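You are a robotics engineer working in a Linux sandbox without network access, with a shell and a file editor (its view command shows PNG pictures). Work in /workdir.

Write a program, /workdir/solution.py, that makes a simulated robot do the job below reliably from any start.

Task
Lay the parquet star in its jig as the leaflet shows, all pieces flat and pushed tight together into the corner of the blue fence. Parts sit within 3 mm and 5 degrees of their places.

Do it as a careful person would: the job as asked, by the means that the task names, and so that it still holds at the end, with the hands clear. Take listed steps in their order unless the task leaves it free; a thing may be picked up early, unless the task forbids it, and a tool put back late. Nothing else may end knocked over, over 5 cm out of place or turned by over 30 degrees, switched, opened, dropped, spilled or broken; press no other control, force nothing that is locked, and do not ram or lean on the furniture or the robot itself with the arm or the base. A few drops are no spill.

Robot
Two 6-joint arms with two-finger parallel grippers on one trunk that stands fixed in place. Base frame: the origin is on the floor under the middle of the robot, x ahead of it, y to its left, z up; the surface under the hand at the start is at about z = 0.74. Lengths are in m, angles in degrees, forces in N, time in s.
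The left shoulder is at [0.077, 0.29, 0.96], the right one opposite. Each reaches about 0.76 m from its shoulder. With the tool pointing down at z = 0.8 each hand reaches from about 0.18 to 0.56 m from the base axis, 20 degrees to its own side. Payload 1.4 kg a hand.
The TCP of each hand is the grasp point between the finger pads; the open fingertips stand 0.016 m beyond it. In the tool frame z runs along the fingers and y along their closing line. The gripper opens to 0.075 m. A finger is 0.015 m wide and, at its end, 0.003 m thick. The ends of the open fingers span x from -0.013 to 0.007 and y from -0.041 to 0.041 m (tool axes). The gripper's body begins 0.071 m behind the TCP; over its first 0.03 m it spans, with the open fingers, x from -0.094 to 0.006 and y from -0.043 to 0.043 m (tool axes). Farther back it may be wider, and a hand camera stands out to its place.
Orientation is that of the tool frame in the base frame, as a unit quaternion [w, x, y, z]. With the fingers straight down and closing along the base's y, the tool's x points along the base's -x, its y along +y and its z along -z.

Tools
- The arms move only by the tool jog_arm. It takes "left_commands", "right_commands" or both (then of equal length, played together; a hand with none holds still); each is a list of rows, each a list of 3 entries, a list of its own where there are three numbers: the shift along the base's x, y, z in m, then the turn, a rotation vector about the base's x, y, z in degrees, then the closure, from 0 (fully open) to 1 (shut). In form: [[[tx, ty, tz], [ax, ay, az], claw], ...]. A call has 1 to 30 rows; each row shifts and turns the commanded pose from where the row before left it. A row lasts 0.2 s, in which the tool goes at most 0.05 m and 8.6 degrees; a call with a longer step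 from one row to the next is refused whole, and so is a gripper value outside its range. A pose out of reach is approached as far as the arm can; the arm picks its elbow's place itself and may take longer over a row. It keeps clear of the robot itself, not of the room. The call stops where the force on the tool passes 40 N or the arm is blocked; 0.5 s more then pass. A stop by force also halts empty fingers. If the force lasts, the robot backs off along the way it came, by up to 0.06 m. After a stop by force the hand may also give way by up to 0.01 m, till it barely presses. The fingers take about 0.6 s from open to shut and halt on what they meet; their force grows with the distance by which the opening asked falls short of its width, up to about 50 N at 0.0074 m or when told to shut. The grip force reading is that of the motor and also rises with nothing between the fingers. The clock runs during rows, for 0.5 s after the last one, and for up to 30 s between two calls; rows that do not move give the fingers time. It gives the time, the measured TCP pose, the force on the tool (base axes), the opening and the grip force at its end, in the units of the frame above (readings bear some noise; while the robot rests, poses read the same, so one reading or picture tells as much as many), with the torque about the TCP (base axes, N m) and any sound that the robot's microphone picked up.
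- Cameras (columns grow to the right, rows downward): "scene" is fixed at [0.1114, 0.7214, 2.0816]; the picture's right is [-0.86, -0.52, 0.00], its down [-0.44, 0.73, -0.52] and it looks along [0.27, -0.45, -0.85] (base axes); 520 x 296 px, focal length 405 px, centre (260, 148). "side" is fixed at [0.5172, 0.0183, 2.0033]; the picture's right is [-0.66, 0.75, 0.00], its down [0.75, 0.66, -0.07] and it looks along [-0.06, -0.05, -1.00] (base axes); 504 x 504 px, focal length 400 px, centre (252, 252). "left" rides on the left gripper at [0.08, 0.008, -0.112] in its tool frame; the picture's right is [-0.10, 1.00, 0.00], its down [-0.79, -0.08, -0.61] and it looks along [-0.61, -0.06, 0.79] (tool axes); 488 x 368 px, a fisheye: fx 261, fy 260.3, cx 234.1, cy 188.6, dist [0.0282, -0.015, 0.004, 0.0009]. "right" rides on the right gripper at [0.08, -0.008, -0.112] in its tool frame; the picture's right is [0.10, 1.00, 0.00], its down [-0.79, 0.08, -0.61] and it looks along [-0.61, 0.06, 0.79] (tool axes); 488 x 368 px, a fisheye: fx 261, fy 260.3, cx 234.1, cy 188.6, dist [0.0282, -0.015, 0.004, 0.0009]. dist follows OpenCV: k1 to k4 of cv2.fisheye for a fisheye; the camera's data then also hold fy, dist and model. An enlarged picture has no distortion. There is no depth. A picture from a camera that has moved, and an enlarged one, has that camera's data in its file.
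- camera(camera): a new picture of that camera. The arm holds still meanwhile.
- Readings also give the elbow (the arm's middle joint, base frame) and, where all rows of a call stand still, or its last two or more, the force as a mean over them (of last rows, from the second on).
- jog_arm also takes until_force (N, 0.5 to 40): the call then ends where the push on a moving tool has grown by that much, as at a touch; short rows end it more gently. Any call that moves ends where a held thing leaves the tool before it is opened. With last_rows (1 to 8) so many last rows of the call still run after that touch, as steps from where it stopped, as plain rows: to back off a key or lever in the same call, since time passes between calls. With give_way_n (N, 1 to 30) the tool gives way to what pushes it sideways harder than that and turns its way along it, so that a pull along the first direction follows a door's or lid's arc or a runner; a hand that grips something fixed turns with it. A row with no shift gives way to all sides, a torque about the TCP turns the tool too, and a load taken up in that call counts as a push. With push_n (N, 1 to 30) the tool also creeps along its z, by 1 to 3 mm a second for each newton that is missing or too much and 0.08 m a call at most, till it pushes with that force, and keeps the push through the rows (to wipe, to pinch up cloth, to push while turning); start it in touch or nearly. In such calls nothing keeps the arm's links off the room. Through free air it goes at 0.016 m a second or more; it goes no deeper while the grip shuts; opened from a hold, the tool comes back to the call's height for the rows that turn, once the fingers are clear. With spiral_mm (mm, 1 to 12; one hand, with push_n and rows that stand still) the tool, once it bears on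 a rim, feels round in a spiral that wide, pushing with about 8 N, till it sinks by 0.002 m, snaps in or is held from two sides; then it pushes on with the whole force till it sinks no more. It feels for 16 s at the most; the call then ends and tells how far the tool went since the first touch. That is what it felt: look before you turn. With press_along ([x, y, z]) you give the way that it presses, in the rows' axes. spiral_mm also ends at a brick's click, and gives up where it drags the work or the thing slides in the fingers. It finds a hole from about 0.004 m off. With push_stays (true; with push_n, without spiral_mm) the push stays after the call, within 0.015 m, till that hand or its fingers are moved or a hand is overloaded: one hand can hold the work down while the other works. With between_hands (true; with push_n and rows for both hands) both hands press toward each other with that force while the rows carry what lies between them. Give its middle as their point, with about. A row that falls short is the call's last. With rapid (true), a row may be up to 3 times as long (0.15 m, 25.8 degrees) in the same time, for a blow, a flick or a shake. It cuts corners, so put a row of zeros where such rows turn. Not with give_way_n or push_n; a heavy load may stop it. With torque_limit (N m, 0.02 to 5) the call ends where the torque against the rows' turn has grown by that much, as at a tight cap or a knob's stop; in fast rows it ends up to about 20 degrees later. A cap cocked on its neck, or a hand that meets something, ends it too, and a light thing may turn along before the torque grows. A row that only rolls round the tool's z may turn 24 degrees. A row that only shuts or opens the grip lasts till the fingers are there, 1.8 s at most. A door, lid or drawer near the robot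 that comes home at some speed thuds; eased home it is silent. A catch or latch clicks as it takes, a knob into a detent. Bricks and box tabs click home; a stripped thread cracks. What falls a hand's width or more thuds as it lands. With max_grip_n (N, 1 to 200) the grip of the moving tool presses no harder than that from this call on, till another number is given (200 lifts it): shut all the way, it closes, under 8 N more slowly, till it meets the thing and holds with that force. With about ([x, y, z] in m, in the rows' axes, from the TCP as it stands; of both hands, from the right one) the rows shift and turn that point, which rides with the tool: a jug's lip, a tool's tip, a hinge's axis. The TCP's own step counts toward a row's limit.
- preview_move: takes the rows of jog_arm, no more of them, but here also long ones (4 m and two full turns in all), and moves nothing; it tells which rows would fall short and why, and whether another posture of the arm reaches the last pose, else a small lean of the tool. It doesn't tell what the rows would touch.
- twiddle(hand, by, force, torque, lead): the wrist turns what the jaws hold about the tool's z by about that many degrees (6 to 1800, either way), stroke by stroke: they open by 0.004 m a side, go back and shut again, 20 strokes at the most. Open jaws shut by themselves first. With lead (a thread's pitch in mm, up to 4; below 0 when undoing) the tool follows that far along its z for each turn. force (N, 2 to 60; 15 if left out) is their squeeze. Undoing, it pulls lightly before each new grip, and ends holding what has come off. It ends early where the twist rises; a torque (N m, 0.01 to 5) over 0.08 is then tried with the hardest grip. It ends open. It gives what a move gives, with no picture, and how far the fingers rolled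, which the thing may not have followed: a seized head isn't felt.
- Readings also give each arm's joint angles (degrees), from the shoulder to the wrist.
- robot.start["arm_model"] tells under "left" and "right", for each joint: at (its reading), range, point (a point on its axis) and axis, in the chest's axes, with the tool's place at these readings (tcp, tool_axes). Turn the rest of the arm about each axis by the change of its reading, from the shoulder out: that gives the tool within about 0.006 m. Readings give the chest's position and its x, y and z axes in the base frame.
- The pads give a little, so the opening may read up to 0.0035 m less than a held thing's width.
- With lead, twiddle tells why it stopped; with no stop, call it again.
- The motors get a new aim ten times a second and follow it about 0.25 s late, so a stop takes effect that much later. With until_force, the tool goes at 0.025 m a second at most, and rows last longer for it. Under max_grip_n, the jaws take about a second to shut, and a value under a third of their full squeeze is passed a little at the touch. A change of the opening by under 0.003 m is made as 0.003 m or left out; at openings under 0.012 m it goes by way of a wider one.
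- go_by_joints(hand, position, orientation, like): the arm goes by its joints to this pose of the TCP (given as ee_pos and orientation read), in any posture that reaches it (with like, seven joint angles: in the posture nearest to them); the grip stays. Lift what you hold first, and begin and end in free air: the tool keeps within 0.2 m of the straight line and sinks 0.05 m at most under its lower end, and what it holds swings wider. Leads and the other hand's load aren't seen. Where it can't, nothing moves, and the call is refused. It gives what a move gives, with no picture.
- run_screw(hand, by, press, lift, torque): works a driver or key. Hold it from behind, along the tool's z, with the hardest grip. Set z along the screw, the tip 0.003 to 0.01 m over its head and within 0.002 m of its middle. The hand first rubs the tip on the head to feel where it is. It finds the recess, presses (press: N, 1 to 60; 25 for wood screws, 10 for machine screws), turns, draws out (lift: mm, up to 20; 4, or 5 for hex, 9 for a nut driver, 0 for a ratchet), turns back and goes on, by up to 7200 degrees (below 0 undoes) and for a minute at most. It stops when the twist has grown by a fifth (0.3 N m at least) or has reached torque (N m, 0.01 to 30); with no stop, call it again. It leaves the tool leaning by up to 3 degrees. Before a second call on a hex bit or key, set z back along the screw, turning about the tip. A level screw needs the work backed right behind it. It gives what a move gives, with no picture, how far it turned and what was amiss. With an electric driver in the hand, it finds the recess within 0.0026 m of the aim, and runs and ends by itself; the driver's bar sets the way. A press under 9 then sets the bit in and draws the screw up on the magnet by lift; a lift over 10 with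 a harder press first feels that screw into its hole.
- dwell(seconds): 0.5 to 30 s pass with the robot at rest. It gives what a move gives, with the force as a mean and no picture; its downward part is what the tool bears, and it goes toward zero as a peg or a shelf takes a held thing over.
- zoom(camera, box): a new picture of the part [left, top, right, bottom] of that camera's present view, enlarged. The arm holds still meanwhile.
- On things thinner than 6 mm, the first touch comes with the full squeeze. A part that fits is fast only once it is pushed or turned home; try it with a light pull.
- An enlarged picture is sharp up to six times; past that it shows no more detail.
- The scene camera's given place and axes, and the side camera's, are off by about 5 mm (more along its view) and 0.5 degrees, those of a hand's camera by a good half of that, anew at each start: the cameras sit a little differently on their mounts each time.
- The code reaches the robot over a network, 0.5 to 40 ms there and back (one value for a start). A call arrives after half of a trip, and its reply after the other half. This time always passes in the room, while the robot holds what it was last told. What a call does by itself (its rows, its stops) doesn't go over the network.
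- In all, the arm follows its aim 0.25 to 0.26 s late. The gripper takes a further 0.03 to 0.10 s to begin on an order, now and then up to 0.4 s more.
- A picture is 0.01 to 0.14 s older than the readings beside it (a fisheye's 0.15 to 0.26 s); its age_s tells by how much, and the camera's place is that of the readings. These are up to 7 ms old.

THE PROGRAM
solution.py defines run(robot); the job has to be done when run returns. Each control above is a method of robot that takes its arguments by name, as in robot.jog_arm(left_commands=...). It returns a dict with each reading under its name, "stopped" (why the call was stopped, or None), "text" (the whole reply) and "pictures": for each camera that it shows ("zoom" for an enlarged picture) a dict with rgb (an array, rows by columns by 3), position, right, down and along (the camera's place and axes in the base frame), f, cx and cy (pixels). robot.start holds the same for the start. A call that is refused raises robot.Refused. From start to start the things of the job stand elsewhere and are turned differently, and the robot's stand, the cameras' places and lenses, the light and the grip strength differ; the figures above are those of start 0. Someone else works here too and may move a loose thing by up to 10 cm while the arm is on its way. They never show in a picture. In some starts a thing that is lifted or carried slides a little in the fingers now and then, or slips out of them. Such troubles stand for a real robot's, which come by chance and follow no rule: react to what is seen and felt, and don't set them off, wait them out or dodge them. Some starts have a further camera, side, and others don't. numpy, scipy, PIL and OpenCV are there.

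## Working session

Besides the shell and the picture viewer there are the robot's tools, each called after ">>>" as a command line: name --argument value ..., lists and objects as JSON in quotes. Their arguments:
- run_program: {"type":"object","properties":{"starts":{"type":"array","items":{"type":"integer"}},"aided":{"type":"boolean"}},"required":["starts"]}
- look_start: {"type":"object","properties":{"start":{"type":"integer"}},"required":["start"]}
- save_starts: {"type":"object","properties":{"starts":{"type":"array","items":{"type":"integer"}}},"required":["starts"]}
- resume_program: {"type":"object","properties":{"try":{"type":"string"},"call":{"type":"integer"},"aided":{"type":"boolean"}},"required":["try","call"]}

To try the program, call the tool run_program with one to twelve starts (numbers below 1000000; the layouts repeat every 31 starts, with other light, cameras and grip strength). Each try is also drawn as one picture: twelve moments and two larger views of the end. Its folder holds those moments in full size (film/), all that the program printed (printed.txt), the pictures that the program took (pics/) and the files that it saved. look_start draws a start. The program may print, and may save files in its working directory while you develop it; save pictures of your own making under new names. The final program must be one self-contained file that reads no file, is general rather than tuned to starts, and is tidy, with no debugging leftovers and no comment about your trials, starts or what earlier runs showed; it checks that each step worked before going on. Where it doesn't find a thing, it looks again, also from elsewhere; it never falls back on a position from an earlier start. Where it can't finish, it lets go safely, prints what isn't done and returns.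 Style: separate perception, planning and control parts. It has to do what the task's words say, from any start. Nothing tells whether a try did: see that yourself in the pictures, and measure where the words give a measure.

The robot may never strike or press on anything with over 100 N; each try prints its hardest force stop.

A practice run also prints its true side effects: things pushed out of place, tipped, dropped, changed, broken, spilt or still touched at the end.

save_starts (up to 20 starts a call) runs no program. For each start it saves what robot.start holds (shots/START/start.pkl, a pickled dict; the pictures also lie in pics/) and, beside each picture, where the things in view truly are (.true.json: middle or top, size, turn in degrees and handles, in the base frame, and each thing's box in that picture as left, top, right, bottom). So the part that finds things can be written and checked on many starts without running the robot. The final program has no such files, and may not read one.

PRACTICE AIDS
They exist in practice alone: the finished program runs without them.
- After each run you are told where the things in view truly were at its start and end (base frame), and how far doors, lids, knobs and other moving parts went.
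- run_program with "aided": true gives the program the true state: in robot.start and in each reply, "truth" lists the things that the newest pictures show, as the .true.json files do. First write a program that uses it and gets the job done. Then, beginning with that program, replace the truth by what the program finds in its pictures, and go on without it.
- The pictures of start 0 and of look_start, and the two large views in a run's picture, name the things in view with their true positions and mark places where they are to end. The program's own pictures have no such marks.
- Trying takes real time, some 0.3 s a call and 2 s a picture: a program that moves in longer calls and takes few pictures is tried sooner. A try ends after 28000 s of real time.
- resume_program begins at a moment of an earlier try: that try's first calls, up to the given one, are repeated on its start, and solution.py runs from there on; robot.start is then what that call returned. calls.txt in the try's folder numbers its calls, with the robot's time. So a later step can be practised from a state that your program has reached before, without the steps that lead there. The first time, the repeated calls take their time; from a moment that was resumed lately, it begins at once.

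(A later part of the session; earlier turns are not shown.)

```bash
cd /workdir; ls; wc -l src/*.py; cat src/d_world.py
```

```text
dev
peek.py
pics
runs
shots
solution.py
src
start0
util.py
   287 src/a_geometry.py
   157 src/b_robot.py
   276 src/c_vision.py
   733 src/d_world.py
   110 src/e_slide.py
   718 src/f_plan.py
   240 src/g_control.py
   447 src/h_job.py
  2968 total
from c_vision import *

# ======================================================================================
# Perception: the estimate of where the arms and the things truly are
# ======================================================================================

# Per arm: joint offsets and gains, sag under load, the tool's length, camera mount, shoulder
# mount, passing joint errors, and the noise of one picture's pose.
OFFSETS, GAINS, SAG, STRETCH, MOUNT, BASE, PASSING, JITTER = (
    slice(a, b) for a, b in itertools.pairwise((0, 6, 12, 15, 16, 22, 28, 34, 40)))
ARM_SPREAD = np.r_[[2 * DEG] * 6, [0.01] * 6, 0.02, 0.02, 0.06, 5 * MM, [3 * MM] * 3, [0.3 * DEG] * 3,
                   [8 * MM] * 3, [0.3 * DEG] * 3, [0.15 * DEG] * 3, [0.3 * DEG] * 3, [0.5 * MM] * 3, [0.1 * DEG] * 3]
USUAL_JOINTS = np.array([0, 20, 90, 60, 90, 0]) * DEG
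UNSURE = np.array([10 * MM, 10 * MM, 10 * DEG])
# The pieces are sought all over the table, the fence's corner in the part that lies before the robot.
TABLE_AREA = np.array([(0.12, -0.76), (0.92, 0.76)])
JIG_AREA_MIDDLE, JIG_AREA_REACH = np.array([0.61, 0.1, 0]), 0.22
CLEAR_SCORE, SURE_SCORE, FAINT_SCORE, FAIR_SCORE = 0.8, 0.62, 0.5, 0.45
LEAST_ELEVATION = 24 * DEG


def joint_errors(joints, parameters):
    """By how much the joints truly stand beyond their readings."""
    _, lift, elbow, bend, _, _ = np.moveaxis(joints, -1, 0)
    levers = np.sin(np.stack([lift, lift + elbow - ELBOW_STRAIGHT, lift + elbow + bend], -1)) * (0.85, 0.5, 0.16)
    errors = parameters[..., OFFSETS] + parameters[..., PASSING] + parameters[..., GAINS] * (joints - USUAL_JOINTS)
    errors[..., 1:4] += parameters[..., SAG] * np.cumsum(levers[..., ::-1], -1)[..., ::-1]
    return errors


def mountings(hand, parameters):
    """The errors of an arm's frames at its two ends."""
    return (frame(shoulder(hand)) @ nudge(parameters[..., BASE]) @ frame(-shoulder(hand)),
            frame(parameters[..., STRETCH] * (0, 0, 1)))


def true_tool(hand, joints, parameters):
    base, end = mountings(hand, parameters)
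    return base @ forward(hand, joints + joint_errors(joints, parameters)) @ end


def propped(end):
    """A strip's frame, in that of a flat one, when its tip at this end (0 or 1) lies on the fence."""
    corners = STRIP.outline[[end, 1 - end, 2 + end]]
    along_it, across_it, height = np.linalg.solve(np.c_[corners, np.ones(3)], [FENCE_HEIGHT, 0, 0])
    return frame((0, 0, height), turn(1, -along_it) @ turn(0, across_it))


def camera_on_hand(view, mount, opening):
    """The error of a hand camera's mount and its covariance, from the fingers' outline."""
    lines = [along((line + (0, opening / 2, 0)) * (1, side, 1), 2 * MM) for line in FINGER_OUTLINE for side in (1, -1)]
    points, tangents, legs = map(np.concatenate, zip(*lines))
    edges = Edges(points, tangents, np.where(legs < 3 * MM, 3.0, 0.4), np.zeros(len(legs), int))

    def model(state):
        return inverse(mount @ nudge(state))[..., None, :, :]

    shifts = [np.r_[x, y, 0, 0, 0, 0] * MM for x in range(-8, 9) for y in range(-8, 9)]
    start = max(shifts, key=lambda shift: edges.support(view, model(shift)) @ edges.weights)
    return fit_edges(view, edges, model, np.zeros(6), np.diag(ARM_SPREAD[MOUNT] ** 2), (4, 3, 2), start)


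class Thing:
    """The jig or a piece. Its pose is part of the world's state.

    Pictures hardly show whether a strip stands on its edge, so `on_edge` tells if that is known otherwise.
    """

    def __init__(self, world, shape):
        self.world, self.shape = world, shape
        self.index = len(world.state) + np.arange(3)
        self.level = TABLE
        self.present = True
        self.in_hand = False
        self.score = 0.0
        self.sightings = 0
        self.misses = 0.0
        self.searches = 0
        self.seen_at = -1
        self.on_edge = False if shape is STRIP else None
        self.propped = False
        self.seen_to = []

    def sighted(self, score):
        self.score, self.seen_at, self.misses, self.searches = score, self.world.pictures, 0.0, 0
        self.sightings += 1

    @property
    def pose(self):
        return self.world.state[self.index]

    @property
    def frame(self):
        return lying(self.pose, self.level)

    @property
    def outline(self):
        return placed(self.shape.outline, self.pose)

    @property
    def top(self):
        return raised(self.outline, self.level + THICKNESS)


@dataclass
class Load:
    """A piece in a hand, with its frame in that of the tool and the posture at which it was taken."""
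    piece: Thing
    grasp: np.ndarray
    origin: np.ndarray
    score: float = 0.0

    @property
    def corners(self):
        return apply(self.grasp, self.piece.shape.corners)


class Leaflet:
    """The leaflet behind the jig, which the hands must not touch. It shows as a bright plate."""

    def __init__(self):
        self.places = np.array(list(itertools.product(np.arange(70, 141, 7) * MM, np.arange(-200, 1, 7) * MM,
                                                      np.arange(-12, 13, 2.4) * DEG)))
        self.evidence = -1e-3 * length(self.places - self.places.mean(0))
        lower_rim = np.array([(-1, 0.4), (-1, 0), (1, 0), (1, 0.4)]) * (LEAFLET_WIDTH / 2, LEAFLET_HEIGHT)
        rim, tangents, _ = along(lower_rim, 0.022)
        inward = tangents[:, ::-1] * (-5 * MM, 5 * MM)
        across, up = np.vstack([rim + inward, rim - inward]).T
        self.probes = np.c_[up * np.cos(LEAFLET_SLOPE), across, 5 * MM + up * np.sin(LEAFLET_SLOPE)]

    def watch(self, view, jig):
        local = apply(inverse(view.camera) @ lying(compose(jig.pose, self.places), TABLE), self.probes)
        seen = view.shows(local.reshape(-1, 3)).reshape(len(local), 2, -1).all(1)
        inner, outer = view.sample(view.pixels(local))[..., 0].reshape(len(local), 2, -1).swapaxes(0, 1)
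        self.evidence += (np.tanh((inner - np.maximum(outer, -0.1)) / 0.25) * seen).sum(1)

    def outline(self, jig):
        pose = compose(jig.pose, self.places[self.evidence.argmax()])
        return placed(box(-10 * MM, 0.2, -LEAFLET_WIDTH / 2 - 4 * MM, LEAFLET_WIDTH / 2 + 4 * MM), pose)

    def planes(self, jig):
        outline = self.outline(jig)
        face = np.r_[normals(outline)[3] * np.sin(LEAFLET_SLOPE), np.cos(LEAFLET_SLOPE)]
        slope = np.r_[face, -face @ raised(outline[0], TABLE + 5 * MM)]
        return np.vstack([prism_planes(outline, 0, TABLE + LEAFLET_HEIGHT), slope])


class World:
    """One Kalman filter over both arms' errors and the poses of all things found so far."""

    def __init__(self, start):
        self.state = np.zeros(2 * len(ARM_SPREAD))
        self.covariance = np.diag(np.tile(ARM_SPREAD, 2) ** 2)
        self.arms = dict(zip(HANDS, np.arange(len(self.state)).reshape(2, -1)))
        self.mounts, self.last_joints, self.white, self.spots = {}, {}, {}, []
        self.jig, self.leaflet, self.pieces, self.pictures = None, Leaflet(), [], 0
        self.rng, self.surprised, self.mishaps = np.random.default_rng(0), False, []
        for hand in HANDS:
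            tool = read_tool(start, hand)
            self.mounts[hand] = inverse(tool) @ View(start["pictures"][hand]).reported
            self.last_joints[hand] = backward(hand, tool)

    # ---- the arms

    def tool(self, hand, reading):
        """Where the tool truly is when it reads as this frame."""
        return true_tool(hand, backward(hand, reading), self.state[self.arms[hand]])

    def joints_for(self, hand, tools):
        """The joint readings at which the tool truly is at these frames."""
        parameters = self.state[self.arms[hand]]
        base, end = mountings(hand, parameters)
        wanted = backward(hand, inverse(base) @ tools @ inverse(end))
        return wanted - joint_errors(wanted - joint_errors(wanted, parameters), parameters)

    def camera(self, hand, joints, parameters):
        return (true_tool(hand, joints, parameters) @ self.mounts[hand]
                @ nudge(parameters[..., MOUNT] + parameters[..., JITTER]))

    def calibrate_mount(self, hand, view, opening):
        self.restart(self.arms[hand][MOUNT], *camera_on_hand(view, self.mounts[hand], opening))

    def restart(self, index, mean, covariance):
        self.state[index] = mean
        self.covariance[index], self.covariance[:, index] = 0, 0
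        self.covariance[np.ix_(index, index)] = covariance

    def arm_moved(self, hand, joints):
        """Lets the passing errors of the last picture fade with the way that the arm has gone."""
        index = self.arms[hand][PASSING]
        kept = 0.9 * np.exp(-np.linalg.norm(joints - self.last_joints[hand]) / 0.6)
        self.state[index] *= kept
        self.covariance[index] *= kept
        self.covariance[:, index] *= kept
        self.covariance[index, index] += (1 - kept**2) * ARM_SPREAD[PASSING] ** 2
        self.restart(self.arms[hand][JITTER], 0, np.diag(ARM_SPREAD[JITTER] ** 2))
        self.last_joints[hand] = joints

    # ---- the things

    @property
    def things(self):
        return [thing for thing in [self.jig, *self.pieces] if thing and thing.present]

    @property
    def work_area(self):
        """A polygon that lies on the table for certain, as it spans what has been seen lying there."""
        return cv2.convexHull(np.float32(self.spots))[:, 0].astype(float)

    def note_area(self):
        self.spots += [corner for piece in self.pieces if piece.present for corner in piece.outline]
        self.spots += list(placed(BOARD_OUTLINE, self.jig.pose))

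    def level_at(self, point):
        return BOARD if self.jig and outside(point, placed(BOARD_OUTLINE, self.jig.pose)) < 0 else TABLE

    def prisms(self, but=None):
        """The outlines and heights of all that lies about; a lost piece counts till it has been sought."""
        return ([(placed(BOARD_OUTLINE, self.jig.pose), BOARD)]
                + [(placed(fence, self.jig.pose), BOARD + FENCE_HEIGHT) for fence in FENCES]
                + [(piece.outline, piece.level + THICKNESS) for piece in self.pieces
                   if piece is not but and (piece.present or (self.is_missing(piece) and not piece.searches))])

    def ground(self, points, but):
        return np.max([np.where(outside(points, outline) < 0, top, TABLE) for outline, top in self.prisms(but)], 0)

    def count(self, shape):
        return sum(piece.shape is shape and (piece.present or piece.in_hand) for piece in self.pieces)

    def is_missing(self, piece):
        """Whether a piece that was known for sure has gone, with no other found in its stead."""
        gone = not (piece.present or piece.in_hand)
        return gone and piece.sightings > 1 and self.count(piece.shape) < PIECES_PER_SHAPE

    def can_lie(self, shape, pose):
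        """Whether the jig leaves room for a piece to lie flat at a pose."""
        parts = [BOARD_OUTLINE] if self.level_at(pose[:2]) == TABLE else FENCES
        return least_gap(placed(shape.outline, pose), [placed(part, self.jig.pose) for part in parts]) > -8 * MM

    def rests_level(self, piece):
        return self.level_at(piece.pose[:2]) == piece.level and self.can_lie(piece.shape, piece.pose)

    def add(self, shape):
        thing = Thing(self, shape)
        self.state, self.covariance = np.pad(self.state, (0, 3)), np.pad(self.covariance, (0, 3))
        if shape is JIG:
            self.jig = thing
        else:
            self.pieces.append(thing)
        return thing

    def put(self, thing, pose, spread=UNSURE):
        """Notes that a thing now lies about here."""
        self.restart(thing.index, pose, np.diag(spread**2))
        thing.level = TABLE if thing is self.jig else self.level_at(pose[:2])
        thing.present, thing.in_hand = True, False

    def loosen(self, thing, spread):
        self.covariance[thing.index, thing.index] += spread**2

    def find_held(self, view, shape, grasp):
        """Where in the tool's frame a view shows the piece that was gripped at `grasp`, and how well.

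        A top that is seen edge-on, or a strip that has swung, would borrow the support of other edges,
        so these count less.
        """
        def model(state):
            return (inverse(view.mount) @ nudge(state) @ grasp)[..., None, :, :]

        def merit(states):
            frames = model(states)[:, 0]
            eye_heights = inverse(frames)[:, 2, 3] - shape.height
            swings = abs(states[:, 4]) * (shape is STRIP)
            return edges.rate(view, frames) * np.clip(0.4 + eye_heights / (30 * MM), 0, 1) - swings / (35 * DEG)

        edges = Edges.visible(view, [shape], model(np.zeros(6)))
        if len(edges.points) < 10:
            return grasp, 0.0
        spread = np.array([5 * MM, 0.7 * MM, 5 * MM, 1 * DEG, 6 * DEG, 1 * DEG])
        steps = np.arange(-2, 2.1, 0.4)
        rows = np.array([[(x, 0, z, 0, swing, 0) for z in steps for swing in (-1, 0, 1)] for x in steps])
        starts = [spread * row[np.argmax(merit(spread * row) - 0.03 * length(row))] for row in rows]
        fits = np.array([fit_edges(view, edges, model, np.zeros(6), np.diag(spread**2), (5, 4, 3), start)[0]
                         for start in starts])
        merits = merit(fits)
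        best = np.argmax(merits - 0.06 * length(fits / spread))
        return nudge(fits[best]) @ grasp, merits[best]

    def solids(self, view, but=None):
        return [thing.shape.planes @ inverse(thing.frame) @ view.camera for thing in self.things if thing is not but]

    def appraise(self, view, thing):
        return appraise(view, thing.shape, inverse(view.camera) @ thing.frame, self.solids(view, but=thing))

    def seems_propped(self, view, strip):
        """Whether a view shows a strip better with a tip on top of the fence than lying flat."""
        def score(tilt):
            edges = Edges.visible(view, [STRIP], [back @ strip.frame @ tilt], solids)
            if len(edges.points) < 12:
                return 0.0
            start = poses[edges.rate(view, back @ lying(poses, BOARD) @ tilt).argmax()]
            pose = refine_pose(view, STRIP, start, BOARD, solids, tilt)
            return appraise(view, STRIP, back @ lying(pose, BOARD) @ tilt, solids)[1]

        back, solids = inverse(view.camera), self.solids(view, but=strip)
        poses = compose(strip.pose, list(itertools.product(
            np.arange(-8, 9, 2) * MM, np.arange(-4.5, 4.6, 1.5) * MM, np.arange(-2.4, 2.5, 0.4) * DEG)))
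        flat = score(np.eye(4))
        return flat < 0.85 and max(score(propped(0)), score(propped(1))) > flat + 0.07

    # ---- taking in a picture

    def observe(self, hand, view, reading, opening, load=None):
        """Updates the arm's errors, its load and the things in view from one picture of its camera."""
< truncated lines 334-503 >
...   """Where two pieces seem to lie in one place, there is only the one that was known first or shows better."""
        for older, newer in itertools.combinations(self.pieces, 2):
            close = older.present and newer.present and length(older.pose[:2] - newer.pose[:2]) < 0.1
            if close and gap(older.outline, newer.outline) < -18 * MM:
                if older.shape is newer.shape and older.seen_at >= newer.seen_at:
                    newer.present = False
                elif older.seen_at == newer.seen_at == self.pictures:
                    min(older, newer, key=lambda piece: piece.score).present = False

    def follow(self, hand, view, piece, score):
        """Moves a piece to a pose close by that fits the view clearly better; gives its score."""
        pose = self.search(view, piece.shape, piece.pose, piece.level, 16 * MM, 20 * DEG)
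        if pose is not None:
            solids = self.solids(view, but=piece)
            fit = fit_piece if piece.level == TABLE or piece.sightings < 5 else refine_pose
            pose = fit(view, piece.shape, pose, piece.level, solids)
            share, better = appraise(view, piece.shape, inverse(view.camera) @ lying(pose, piece.level), solids)
            if share > 0.4 and better > max(score + 0.08, FAINT_SCORE):
                self.put_by(hand, piece, pose, UNSURE / 4)
                return better
        return score

    def discover_faint(self, hand, view):
        """Searches a view again for what is lacking, on less evidence; but not for strips, as shade would pass."""
        lacking = [shape for shape in PIECE_SHAPES if shape is not STRIP and self.count(shape) < PIECES_PER_SHAPE]
        if self.jig and lacking:
            self.discover_pieces(hand, view, lacking, FAINT_SCORE)

    def discover_pieces(self, hand, view, shapes=PIECE_SHAPES, least_score=SURE_SCORE):
        """Searches the part of the view that no known thing explains for pieces."""
        eye, board = view.camera[:2, 3], placed(BOARD_OUTLINE, self.jig.pose)
        low, high = np.maximum(eye - 0.36, TABLE_AREA[0]), np.minimum(eye + 0.36, TABLE_AREA[1])
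        for level in (TABLE, BOARD):
            if level == BOARD:
                low, high = np.maximum(low, board.min(0) - 0.04), np.minimum(high, board.max(0) + 0.04)
            if (high - low).min() < 0.06:
                continue
            plan = PlanView(view, low, high, level + THICKNESS)
            free = (outside(plan.grid, board) < 0) == (level == BOARD)
            sight = view.camera[:3, 3] - raised(plan.grid, level + THICKNESS)
            free &= length(sight) < np.minimum(0.45, sight[..., 2] / np.sin(LEAST_ELEVATION))
            for piece in self.pieces:
                if piece.present:
                    free &= outside(plan.grid, piece.outline) > 2 * MM
            for shape in shapes:
                self.discover(hand, view, plan, free, shape, level, least_score)

    def taken(self, level):
        """The outlines within which no further piece can lie at this level."""
        fixed = [BOARD_OUTLINE] if level == TABLE else FENCES
        loose = [piece.outline for piece in self.pieces if piece.present]
        return [placed(part, self.jig.pose) for part in fixed] + loose

    def discover(self, hand, view, plan, free, shape, level, least_score):
        places = plan.likely_places(shape, free)
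        if not places.any():
            return
        yaws, taken = np.arange(0, shape.period, min(6 * DEG, 6 * MM / shape.radius)), self.taken(level)
        candidates = []
        for pose in itertools.islice(plan.best_poses(
                shape, places, yaws, lambda poses: least_gap(placed(shape.outline, poses), taken) < -12 * MM), 8):
            pose = fit_piece(view, shape, pose, level, self.solids(view))
            share, score = appraise(view, shape, inverse(view.camera) @ lying(pose, level), self.solids(view))
            if share > 0.7 and score > least_score and (level == BOARD or self.on_table(view, shape, pose)):
                candidates.append((score, pose))
        for score, pose in sorted(candidates, key=lambda candidate: -candidate[0]):
            if least_gap(placed(shape.outline, pose), self.taken(level)) > -7 * MM and self.may_turn_up(shape, pose):
                piece = self.identify(shape, pose)
                self.put_by(hand, piece, pose, UNSURE / 3)
                piece.sighted(score)

    def may_turn_up(self, shape, pose):
        """Whether a piece of this shape is missing, or may have been moved to pose from close by."""
        kin = [piece for piece in self.pieces if piece.shape is shape and piece.present and piece.sightings > 1]
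        return len(kin) < PIECES_PER_SHAPE or any(
            piece.level == TABLE and piece.seen_at < self.pictures and length(piece.pose[:2] - pose[:2]) < 0.13
            for piece in kin)

    def on_table(self, view, shape, pose):
        """Whether a pose is in the work area, or the ground that shows round it is mostly the table's."""
        if self.spots and outside(pose[:2], self.work_area) < 0:
            return True
        ring = view.local(raised(placed(along(closed(inset(shape.outline, -12 * MM)), 8 * MM)[0], pose), TABLE))
        ring = ring[view.shows(ring, self.solids(view) + [shape.planes @ inverse(lying(pose, TABLE)) @ view.camera])]
        if len(ring) < 8:
            return True
        colours = view.sample(view.pixels(ring))
        return np.mean((colours[:, 0] > -0.55) & (length(colours[:, 1:]) < 0.35)) > 0.62

    def identify(self, shape, pose):
        """The piece that has turned up at pose: the nearest that was lost or is unsure, or else a new one."""
        def astray(piece):
            spread = np.sqrt(self.covariance[piece.index[:2], piece.index[:2]].max())
            within_doubt = length(piece.pose[:2] - pose[:2]) < 4.5 * spread
            return not piece.present or (piece.seen_at < self.pictures and within_doubt)

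        kin = [piece for piece in self.pieces if piece.shape is shape and not piece.in_hand and astray(piece)]
        return min(kin, key=lambda piece: length(piece.pose[:2] - pose[:2])) if kin else self.add(shape)


# ======================================================================================
# Perception: pieces that stand, lean or lie on others
# ======================================================================================

STRAY_STEPS = np.array([7, 6, 5, 4, 3, 2.2, 1.6, 1.2]) * MM
FLAT_BONUS = 0.055
TABLE_STRICTNESS = np.float32([2, 0.6, 0.6])
MIDDLE = np.array([0, 0, THICKNESS / 2])


def stands(frames):
    """Whether pieces at these frames stand on an edge."""
    return abs(frames[..., 2, 2]) < 0.5


@dataclass
class Stray:
    """Where a piece seems to rest, how well it shows there, and whether that is flat on table or board."""
    frame: np.ndarray
    rate: float
    flat: bool

    @property
    def middle(self):
        return apply(self.frame, MIDDLE[None])[0]

    @property
    def standing(self):
        return stands(self.frame)


class StraySearch:
    """Looks for a piece, turned any way, in several views at once. Its frames are those of the piece's middle."""

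    def __init__(self, world, views, piece, centre, reach):
        self.world, self.piece, self.centre, self.reach = world, piece, centre, reach
        margin = reach + piece.shape.radius + 0.04
        self.plans = [PlanView(view, centre - margin, centre + margin, BOARD + THICKNESS / 2) for view in views]
        self.evidence, self.covers = zip(*map(self.unexplained, self.plans))
        self.grains = [self.own_grain(plan) for plan in self.plans]
        ground = world.ground(self.plans[0].grid, piece)
        self.ground, self.props = (morph(ground, np.ones((3, 3))).ravel() for morph in (cv2.erode, cv2.dilate))
        self.points = piece.shape.edge_points[::2] - MIDDLE
        self.tangents, self.weights = piece.shape.edge_tangents[::2], piece.shape.edge_weights[::2]
        self.faces = piece.shape.planes[0] @ frame(MIDDLE)
        self.on_face = abs(self.points @ self.faces[:, :3].T + self.faces[:, 3]) < 0.01 * MM
        self.skin = np.vstack([raised(piece.shape.core, z) for z in (-6 * MM, 6 * MM)])

    def unexplained(self, plan):
        """How much each pixel looks like the piece and unlike what is known to be there, and the
        height below which another piece hides everything there."""
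        board = plan.silhouette(placed(BOARD_OUTLINE, self.world.jig.pose), BOARD, BOARD)
        expected, cover = likeness(plan.colours * TABLE_STRICTNESS, np.zeros(3), SHADE) * ~board, np.zeros(board.shape)
        for other in self.world.pieces:
            if other.present and other is not self.piece:
                top = other.level + THICKNESS
                covered = plan.silhouette(other.outline, other.level, top)
                like_other = likeness(plan.colours[covered], other.shape.colour, SHADE)
                expected[covered] = np.maximum(expected[covered], like_other)
                cover[plan.silhouette(other.outline, top, top)] = top - 3 * MM
                board &= ~covered
        expected[board] = likeness(plan.colours[board], BOARD_COLOUR, SHADE)
        evidence = likeness(plan.colours, self.piece.shape.colour, SHADE) * (1 - 0.7 * expected) * plan.seen
        return np.float32(evidence), cover.ravel()

    def own_grain(self, plan):
        """A plan's edges. For a strip, those of fence and leaflet count less, as the shade by them looks like one."""
        jig = self.world.jig
        known = plan.silhouette(self.world.leaflet.outline(jig), TABLE, BOARD)
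        for fence in FENCES:
            known |= plan.silhouette(placed(inset(fence, -3 * MM), jig.pose), TABLE, BOARD + FENCE_HEIGHT)
        return plan.grain * np.float32(1 - 0.6 * (self.piece.shape is STRIP) * known.reshape(-1, 1))

    def settle(self, frames):
        """Lets frames down onto whatever lies under them."""
        points = apply(frames, self.points)
        frames[:, 2, 3] += (self.ground[self.plans[0].index(points[..., :2])] - points[..., 2]).max(1)
        return frames

    def lay_flat(self, frames):
        poses = flat_pose(frames)
        on_board = outside(poses[:, :2], placed(BOARD_OUTLINE, self.world.jig.pose)) < 0
        return lying(poses, np.where(on_board, BOARD, TABLE) + THICKNESS / 2)

    def support(self, frames):
        """How well the views bear out the piece's edges, and its colour, at each frame."""
        points, skin = apply(frames, self.points), apply(frames, self.skin)
        ahead = apply(frames, self.points + MM * self.tangents)
        edges, colour, shown = np.zeros((3, len(frames)))
        for plan, evidence, grain, cover in zip(self.plans, self.evidence, self.grains, self.covers):
            here = plan.shadow(points)
            run, at, inner = plan.shadow(ahead) - here, plan.index(here), plan.index(plan.shadow(skin))
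            facing = np.float32(inverse(frames) @ np.r_[plan.eye, 1] @ self.faces.T > 0) @ self.on_face.T
            weights = np.interp(facing, (0, 1, 2), (0, 1, 0.4)) * self.weights * (0.1 + (points[..., 2] > cover[at]))
            edges -= np.average((grain[at] * direction(2 * bearing(run))).sum(-1), 1, weights)
            colour += np.average(evidence.ravel()[inner], 1, 0.1 + (skin[..., 2] > cover[inner]))
            shown += plan.seen.ravel()[inner].mean(1)
        return np.array([edges, colour]) / (0.6 * shown + 0.4 * len(self.plans))

    def implausibility(self, frames):
        """A cost for frames that are buried, balance on an edge, gainsay the fingers, or were seen to in vain."""
        index = self.plans[0].index
        skin, props = apply(frames, self.skin), self.props[index(apply(frames, self.points)[..., :2])]
        buried = (self.ground[index(skin[..., :2])] > skin[..., 2]).mean(1)
        lean = np.arccos(np.minimum(-frames[:, 2, :3] @ self.faces[:, :3].T, 1).max(1))
        cost = 3 * buried + 0.07 * np.minimum(lean / (10 * DEG), 1) * (np.ptp(props, axis=1) == 0)
        if self.piece.on_edge is not None:
            cost += 0.3 * (stands(frames) != self.piece.on_edge)
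        for outline in self.piece.seen_to:
            cost += 0.08 * (outside(frames[:, :2, 3], outline) < 10 * MM)
        return cost + np.maximum(length(frames[:, :2, 3] - self.centre) - self.reach, 0) / 0.05

    def rate(self, frames):
        edges, colour = self.support(frames)
        return edges + colour + np.minimum(colour - 0.55, 0) - self.implausibility(frames)

    def guesses(self, count):
        """Random frames, most of them where the views agree on the piece's colour."""
        rng, grid = self.world.rng, self.plans[0].grid.reshape(-1, 2)
        above = raised(grid, self.ground + 15 * MM)
        places = [plan.index(plan.shadow(above)) for plan in self.plans]
        colour = sum(cv2.GaussianBlur(evidence, (0, 0), 3).ravel()[at] for evidence, at in zip(self.evidence, places))
        odds = (colour / (0.5 + sum(plan.seen.ravel()[at] for plan, at in zip(self.plans, places)))) ** 6 + 1e-12
        odds *= length(grid - self.centre) < self.reach
        odds[outside(grid, self.world.leaflet.outline(self.world.jig)) < 0] *= 1e-6
        yaw, spin = rng.uniform(0, 2 * np.pi, (2, count))
        spin = rng.normal(0, 3 * DEG, count) + np.pi * (spin > np.pi) if self.piece.shape is STRIP else spin
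        lean = np.clip(rng.uniform(-15, 110, count), 0, 90) * DEG
        middles = above[rng.choice(len(odds), count, p=odds / odds.sum())]
        return frame(middles, turn(2, yaw) @ turn(0, lean) @ turn(2, spin))

    def climb(self, frames, rest):
        """The best frame near these, and its rate; rest(frames) puts them on the ground."""
        rng, frames = self.world.rng, rest(frames)
        rates, levers = self.rate(frames), np.r_[1, 1, 1, np.hypot(*abs(self.points).max(0)[[[1, 2, 0], [2, 0, 1]]])]
        for count, step in zip(2 ** np.arange(len(STRAY_STEPS), 0, -1), STRAY_STEPS):
            jiggles = step * rng.normal(0, 1, (count, 2048 // count, 6)) * rng.random((count, 2048 // count, 1))
            jiggles[:, 0] = 0
            tries = rest((frames[np.argsort(-rates)[:count], None] @ nudge(jiggles / levers)).reshape(-1, 4, 4))
            rates = self.rate(tries).reshape(count, -1)
            frames, rates = tries.reshape(count, -1, 4, 4)[np.arange(count), rates.argmax(1)], rates.max(1)
        return frames[rates.argmax()], rates.max()

    def best(self):
        """The likeliest way that the piece rests; it counts as flat unless another way shows clearly better."""
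        free, free_rate = self.climb(self.guesses(5000), self.settle)
        flat, flat_rate = self.climb(np.concatenate([self.guesses(2000), [free, self.piece.frame]]), self.lay_flat)
        if flat_rate + FLAT_BONUS > free_rate and self.world.can_lie(self.piece.shape, flat_pose(flat)):
            return Stray(flat @ frame(-MIDDLE), flat_rate, True)
        return Stray(free @ frame(-MIDDLE), free_rate, False)
```

```bash
cd /workdir; cat dev/rp.py; cat dev/build.py; cat dev/sol_dev.py; cat dev/ed.py
```

```text
# replay helpers for snapshots
import sys; sys.path[:0]=['/workdir/src','/workdir/dev']
from tracing import *
from t12 import draw
from view import mosaic
def snap(run,n):
    W,hand,pic,reading,opening,load=pickle.load(open('/workdir/runs/%s/snap/%03d.pkl'%(run,n),'rb')); pic['rgb']=cv2.imdecode(pic['rgb'],1)
    v=View(pic); v.rgb=pic['rgb']; return W,hand,v,reading,opening,load
def annotate(W,v,k=1):
    im=cv2.resize(v.rgb,None,fx=k,fy=k,interpolation=cv2.INTER_CUBIC)
    for p in W.things: draw(v,im,p.shape,p.pose,p.level,(0,255,0) if p.seen_at==W.pictures else (255,0,255),k)
    return im
import glob,re
parts=[re.sub(r'^from \w+ import \*\n\n','',open(p).read()) for p in sorted(glob.glob('/workdir/src/[a-h]_*.py'))]
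open('/workdir/solution.py','w').write('\n\n'.join(parts))
import sys; sys.path[:0]=['/workdir/dev','/workdir/src']
import real
def run(robot): real.go(robot)
A,B,C,D,E,F,G,H=['/workdir/src/'+n for n in 'a_geometry.py b_robot.py c_vision.py d_world.py e_slide.py f_plan.py g_control.py h_job.py'.split()]
def sub(path, old, new, count=1):
    s=open(path).read(); assert s.count(old)>=1, (path, old[:80]); open(path,'w').write(s.replace(old,new,count))
def between(path, start, end, new):
    s=open(path).read(); i=s.index(start); j=s.index(end,i) if end else len(s); open(path,'w').write(s[:i]+new+s[j:])
```

```bash
cd /workdir; sed -n 330,505p src/d_world.py
```

```text
        self.judge(hand, view, self.register(hand, view, joints))
        self.drop_doubles()
        if not load:
            self.discover_pieces(hand, view)

    def register(self, hand, view, joints):
        """Fits the estimate to a view and gives the share in view and the score of each thing.

        Where the camera's place is vague or the fit poor, it is tried from several guesses.
        """
        mean, covariance, fleeting = self.state, self.covariance, self.arms[hand][np.r_[PASSING, JITTER]]
        things = self.nearby(view)
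        vague = min((self.doubt(hand, thing)[:2].max() for thing in things), default=0) > 9 * MM
        fits = []
        for attempt in range(20 if vague else 5):
            self.covariance = covariance.copy()
            self.covariance[fleeting, fleeting] *= 25 if attempt and not vague else 1
            if attempt:
                self.state = self.rng.multivariate_normal(mean, self.covariance, method="eigh")
            if attempt > 9:
                self.state = max(fits, key=lambda fit: fit[0])[1] + 0.4 * (self.state - mean)
            view.camera = self.camera(hand, joints, self.state[self.arms[hand]])
            matches, self.state = self.match(hand, view, things), mean
            self.align(hand, view, joints, matches, (9, 7, 5, 4, 3, 2) if vague else (5, 4, 3, 2))
            verdicts = {thing: self.appraise(view, thing) for thing in things}
            weights = [share * (3 if thing is self.jig else 1) + 1e-6 for thing, (share, _) in verdicts.items()]
            quality = np.average([score for _, score in verdicts.values()], weights=weights) if things else 1
            fits.append((quality + 0.03 * (attempt == 0), self.state, self.covariance, view.camera, verdicts))
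            if quality > SURE_SCORE and not vague:
                break
        self.surprised = max(fits, key=lambda fit: fit[0]) is not fits[0]
        quality, self.state, self.covariance, view.camera, verdicts = max(fits, key=lambda fit: fit[0])
        if quality > FAIR_SCORE:
            return verdicts
        self.state, self.covariance, view.camera = mean, covariance, self.camera(hand, joints, mean[self.arms[hand]])
        return {thing: self.appraise(view, thing) for thing in things}

    def balance_colours(self, hand, view):
        """Shifts a view's colours so that the bare table is zero."""
        grid = np.stack(np.meshgrid(np.arange(0.27, 0.72, 0.008), np.arange(-0.6, 0.6, 0.008)), -1).reshape(-1, 2)
        for thing in self.things:
            grid = grid[outside(grid, placed(BOARD_OUTLINE, thing.pose) if thing is self.jig else thing.outline) > 0.02]
        local = view.local(raised(grid, TABLE))
        local = local[view.shows(local) & (length(local) < 0.55)]
        if len(local) > 250 or hand not in self.white:
            colours = view.sample(view.pixels(local))
            greyest = colours[colours[:, 1:].sum(1) <= np.percentile(colours[:, 1:].sum(1), 60)]
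            white = np.median(greyest, 0)
            self.white[hand] = 0.5 * (white + self.white.get(hand, white))
        view.colours = view.colours - self.white[hand]

    def search(self, view, shape, pose, level, reach, swing):
        """The best fit of a shape within reach and swing of a pose, if there is any."""
        margin = reach + shape.radius + 8 * MM
        plan = PlanView(view, pose[:2] - margin, pose[:2] + margin, level + shape.height)
        step = min(4 * DEG, 4 * MM / shape.radius)
        yaws = pose[2] + step * np.arange(-round(swing / step), round(swing / step) + 1)
        allowed = length(plan.grid - pose[:2]) < reach
        if reach > 40 * MM:
            allowed[::2] = allowed[:, ::2] = False
        fits = plan.best_poses(shape, allowed, yaws, lambda poses: 0.2 * (length(poses[:, :2] - pose[:2]) / reach) ** 2)
        return next(fits, None)

    def discover_jig(self, hand, view):
        pose = self.search(view, JIG, JIG_AREA_MIDDLE, TABLE, JIG_AREA_REACH, 8 * DEG)
        if pose is None:
            return False
        refined = lying(refine_pose(view, JIG, pose, TABLE, []), TABLE)
        if appraise(view, JIG, inverse(view.camera) @ refined, [])[1] < 0.3:
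            return False
        self.put_by(hand, self.add(JIG), pose, 2 * UNSURE)
        return True

    def apparent_shift(self, hand, thing):
        """How a thing seems to shift for a hand's camera with each of that arm's errors."""
        index = self.arms[hand]
        varied = self.state[index] + 1e-6 * np.eye(len(index) + 1, len(index))
        cameras = self.camera(hand, self.last_joints[hand], varied)
        seen = flat_pose(cameras[-1] @ inverse(cameras) @ thing.frame)
        return wrap(seen[:-1] - seen[-1]).T / 1e-6

    def doubt(self, hand, thing):
        """The spread of a thing's pose as a hand's camera will see it."""
        index, slope = np.r_[self.arms[hand], thing.index], np.c_[self.apparent_shift(hand, thing), np.eye(3)]
        return np.sqrt(np.diag(slope @ self.covariance[np.ix_(index, index)] @ slope.T))

    def put_by(self, hand, thing, pose, spread):
        """Notes where a hand has seen or left a thing; the pose shares that arm's errors."""
        self.put(thing, pose, spread)
        slope = -self.apparent_shift(hand, thing)
        shared = slope @ self.covariance[self.arms[hand]]
        own = np.diag(spread**2) + shared[:, self.arms[hand]] @ slope.T
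        self.covariance[thing.index], self.covariance[:, thing.index] = shared, shared.T
        self.covariance[np.ix_(thing.index, thing.index)] = own

    def nearby(self, view):
        """The things that are near enough to a view's camera, and in its picture, to be measured."""
        cores = {thing: view.local(apply(thing.frame, raised(thing.shape.core, thing.shape.height)))
                 for thing in self.things}
        return [thing for thing, core in cores.items() if length(core).min() < 0.48 and view.shows(core).mean() > 0.25]

    def match(self, hand, view, things):
        """For each of these things, the pose near the expected one at which it shows."""
        matches = {}
        for thing in things:
            spread = self.doubt(hand, thing)
            pose = self.search(view, thing.shape, thing.pose, thing.level, min(4 * MM + 3 * spread[:2].max(), 0.08),
                               min(2 * DEG + 2.5 * spread[2], 30 * DEG))
            if pose is not None:
                matches[thing] = pose
        return matches

    def align(self, hand, view, joints, matches, reaches):
        """The Kalman update, from the edges of the matched things."""
        if not matches:
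            return
        arm, things = self.arms[hand], list(matches)
        index = np.concatenate([arm] + [thing.index for thing in things])
        levels, shapes = [thing.level for thing in things], [thing.shape for thing in things]

        def model(state):
            poses = state[..., len(arm):].reshape(state.shape[:-1] + (-1, 3))
            return inverse(self.camera(hand, joints, state[..., :len(arm)]))[..., None, :, :] @ lying(poses, levels)

        mean, covariance = self.state[index], self.covariance[np.ix_(index, index)]
        guide = inverse(view.camera) @ lying(list(matches.values()), levels)
        edges = Edges.visible(view, shapes, guide)
        rough, _ = fit_edges(view, edges, model, mean, covariance, (60, 30, 12), guide=guide)
        edges = Edges.visible(view, shapes, model(rough))
        state, narrowed = fit_edges(view, edges, model, mean, covariance, reaches, rough)
        gain = np.linalg.solve(covariance, self.covariance[index]).T
        self.state = self.state + gain @ (state - mean)
        self.covariance = self.covariance - gain @ (covariance - narrowed) @ gain.T
        self.covariance = (self.covariance + self.covariance.T) / 2
        view.camera = self.camera(hand, joints, self.state[arm])

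    def judge(self, hand, view, verdicts):
        """Notes which things the view bears out, follows those that have shifted, drops those gone."""
        for thing, (share, score) in verdicts.items():
            ends_unsure = thing.shape is STRIP and thing.level == TABLE
            if thing is not self.jig and share > 0.5 and (ends_unsure or score < max(SURE_SCORE, thing.score - 0.15)):
                score = self.follow(hand, view, thing, score)
            if thing is not self.jig and not self.rests_level(thing):
                thing.present = False
            elif share > 0.3 and score > FAIR_SCORE:
                thing.sighted(score)
            elif share > 0.6 and thing is not self.jig:
                sight = view.camera[:3, 3] - thing.frame[:3, 3]
                plain_view = length(sight) < 0.36 and sight[2] > 0.72 * length(sight)
                doubtful = thing.sightings < 2
                thing.misses += (1 if plain_view else 0.4 * doubtful) * (1 if score < 0.3 or doubtful else 0.5)
                thing.present = thing.misses < 1

    def drop_doubles(self):
        """Where two pieces seem to lie in one place, there is only the one that was known first or shows better."""
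        for older, newer in itertools.combinations(self.pieces, 2):
            close = older.present and newer.present and length(older.pose[:2] - newer.pose[:2]) < 0.1
            if close and gap(older.outline, newer.outline) < -18 * MM:
                if older.shape is newer.shape and older.seen_at >= newer.seen_at:
                    newer.present = False
                elif older.seen_at == newer.seen_at == self.pictures:
                    min(older, newer, key=lambda piece: piece.score).present = False

    def follow(self, hand, view, piece, score):
        """Moves a piece to a pose close by that fits the view clearly better; gives its score."""
        pose = self.search(view, piece.shape, piece.pose, piece.level, 16 * MM, 20 * DEG)
        if pose is not None:
            solids = self.solids(view, but=piece)
            fit = fit_piece if piece.level == TABLE or piece.sightings < 5 else refine_pose
            pose = fit(view, piece.shape, pose, piece.level, solids)
            share, better = appraise(view, piece.shape, inverse(view.camera) @ lying(pose, piece.level), solids)
            if share > 0.4 and better > max(score + 0.08, FAINT_SCORE):
                self.put_by(hand, piece, pose, UNSURE / 4)
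                return better
        return score
```

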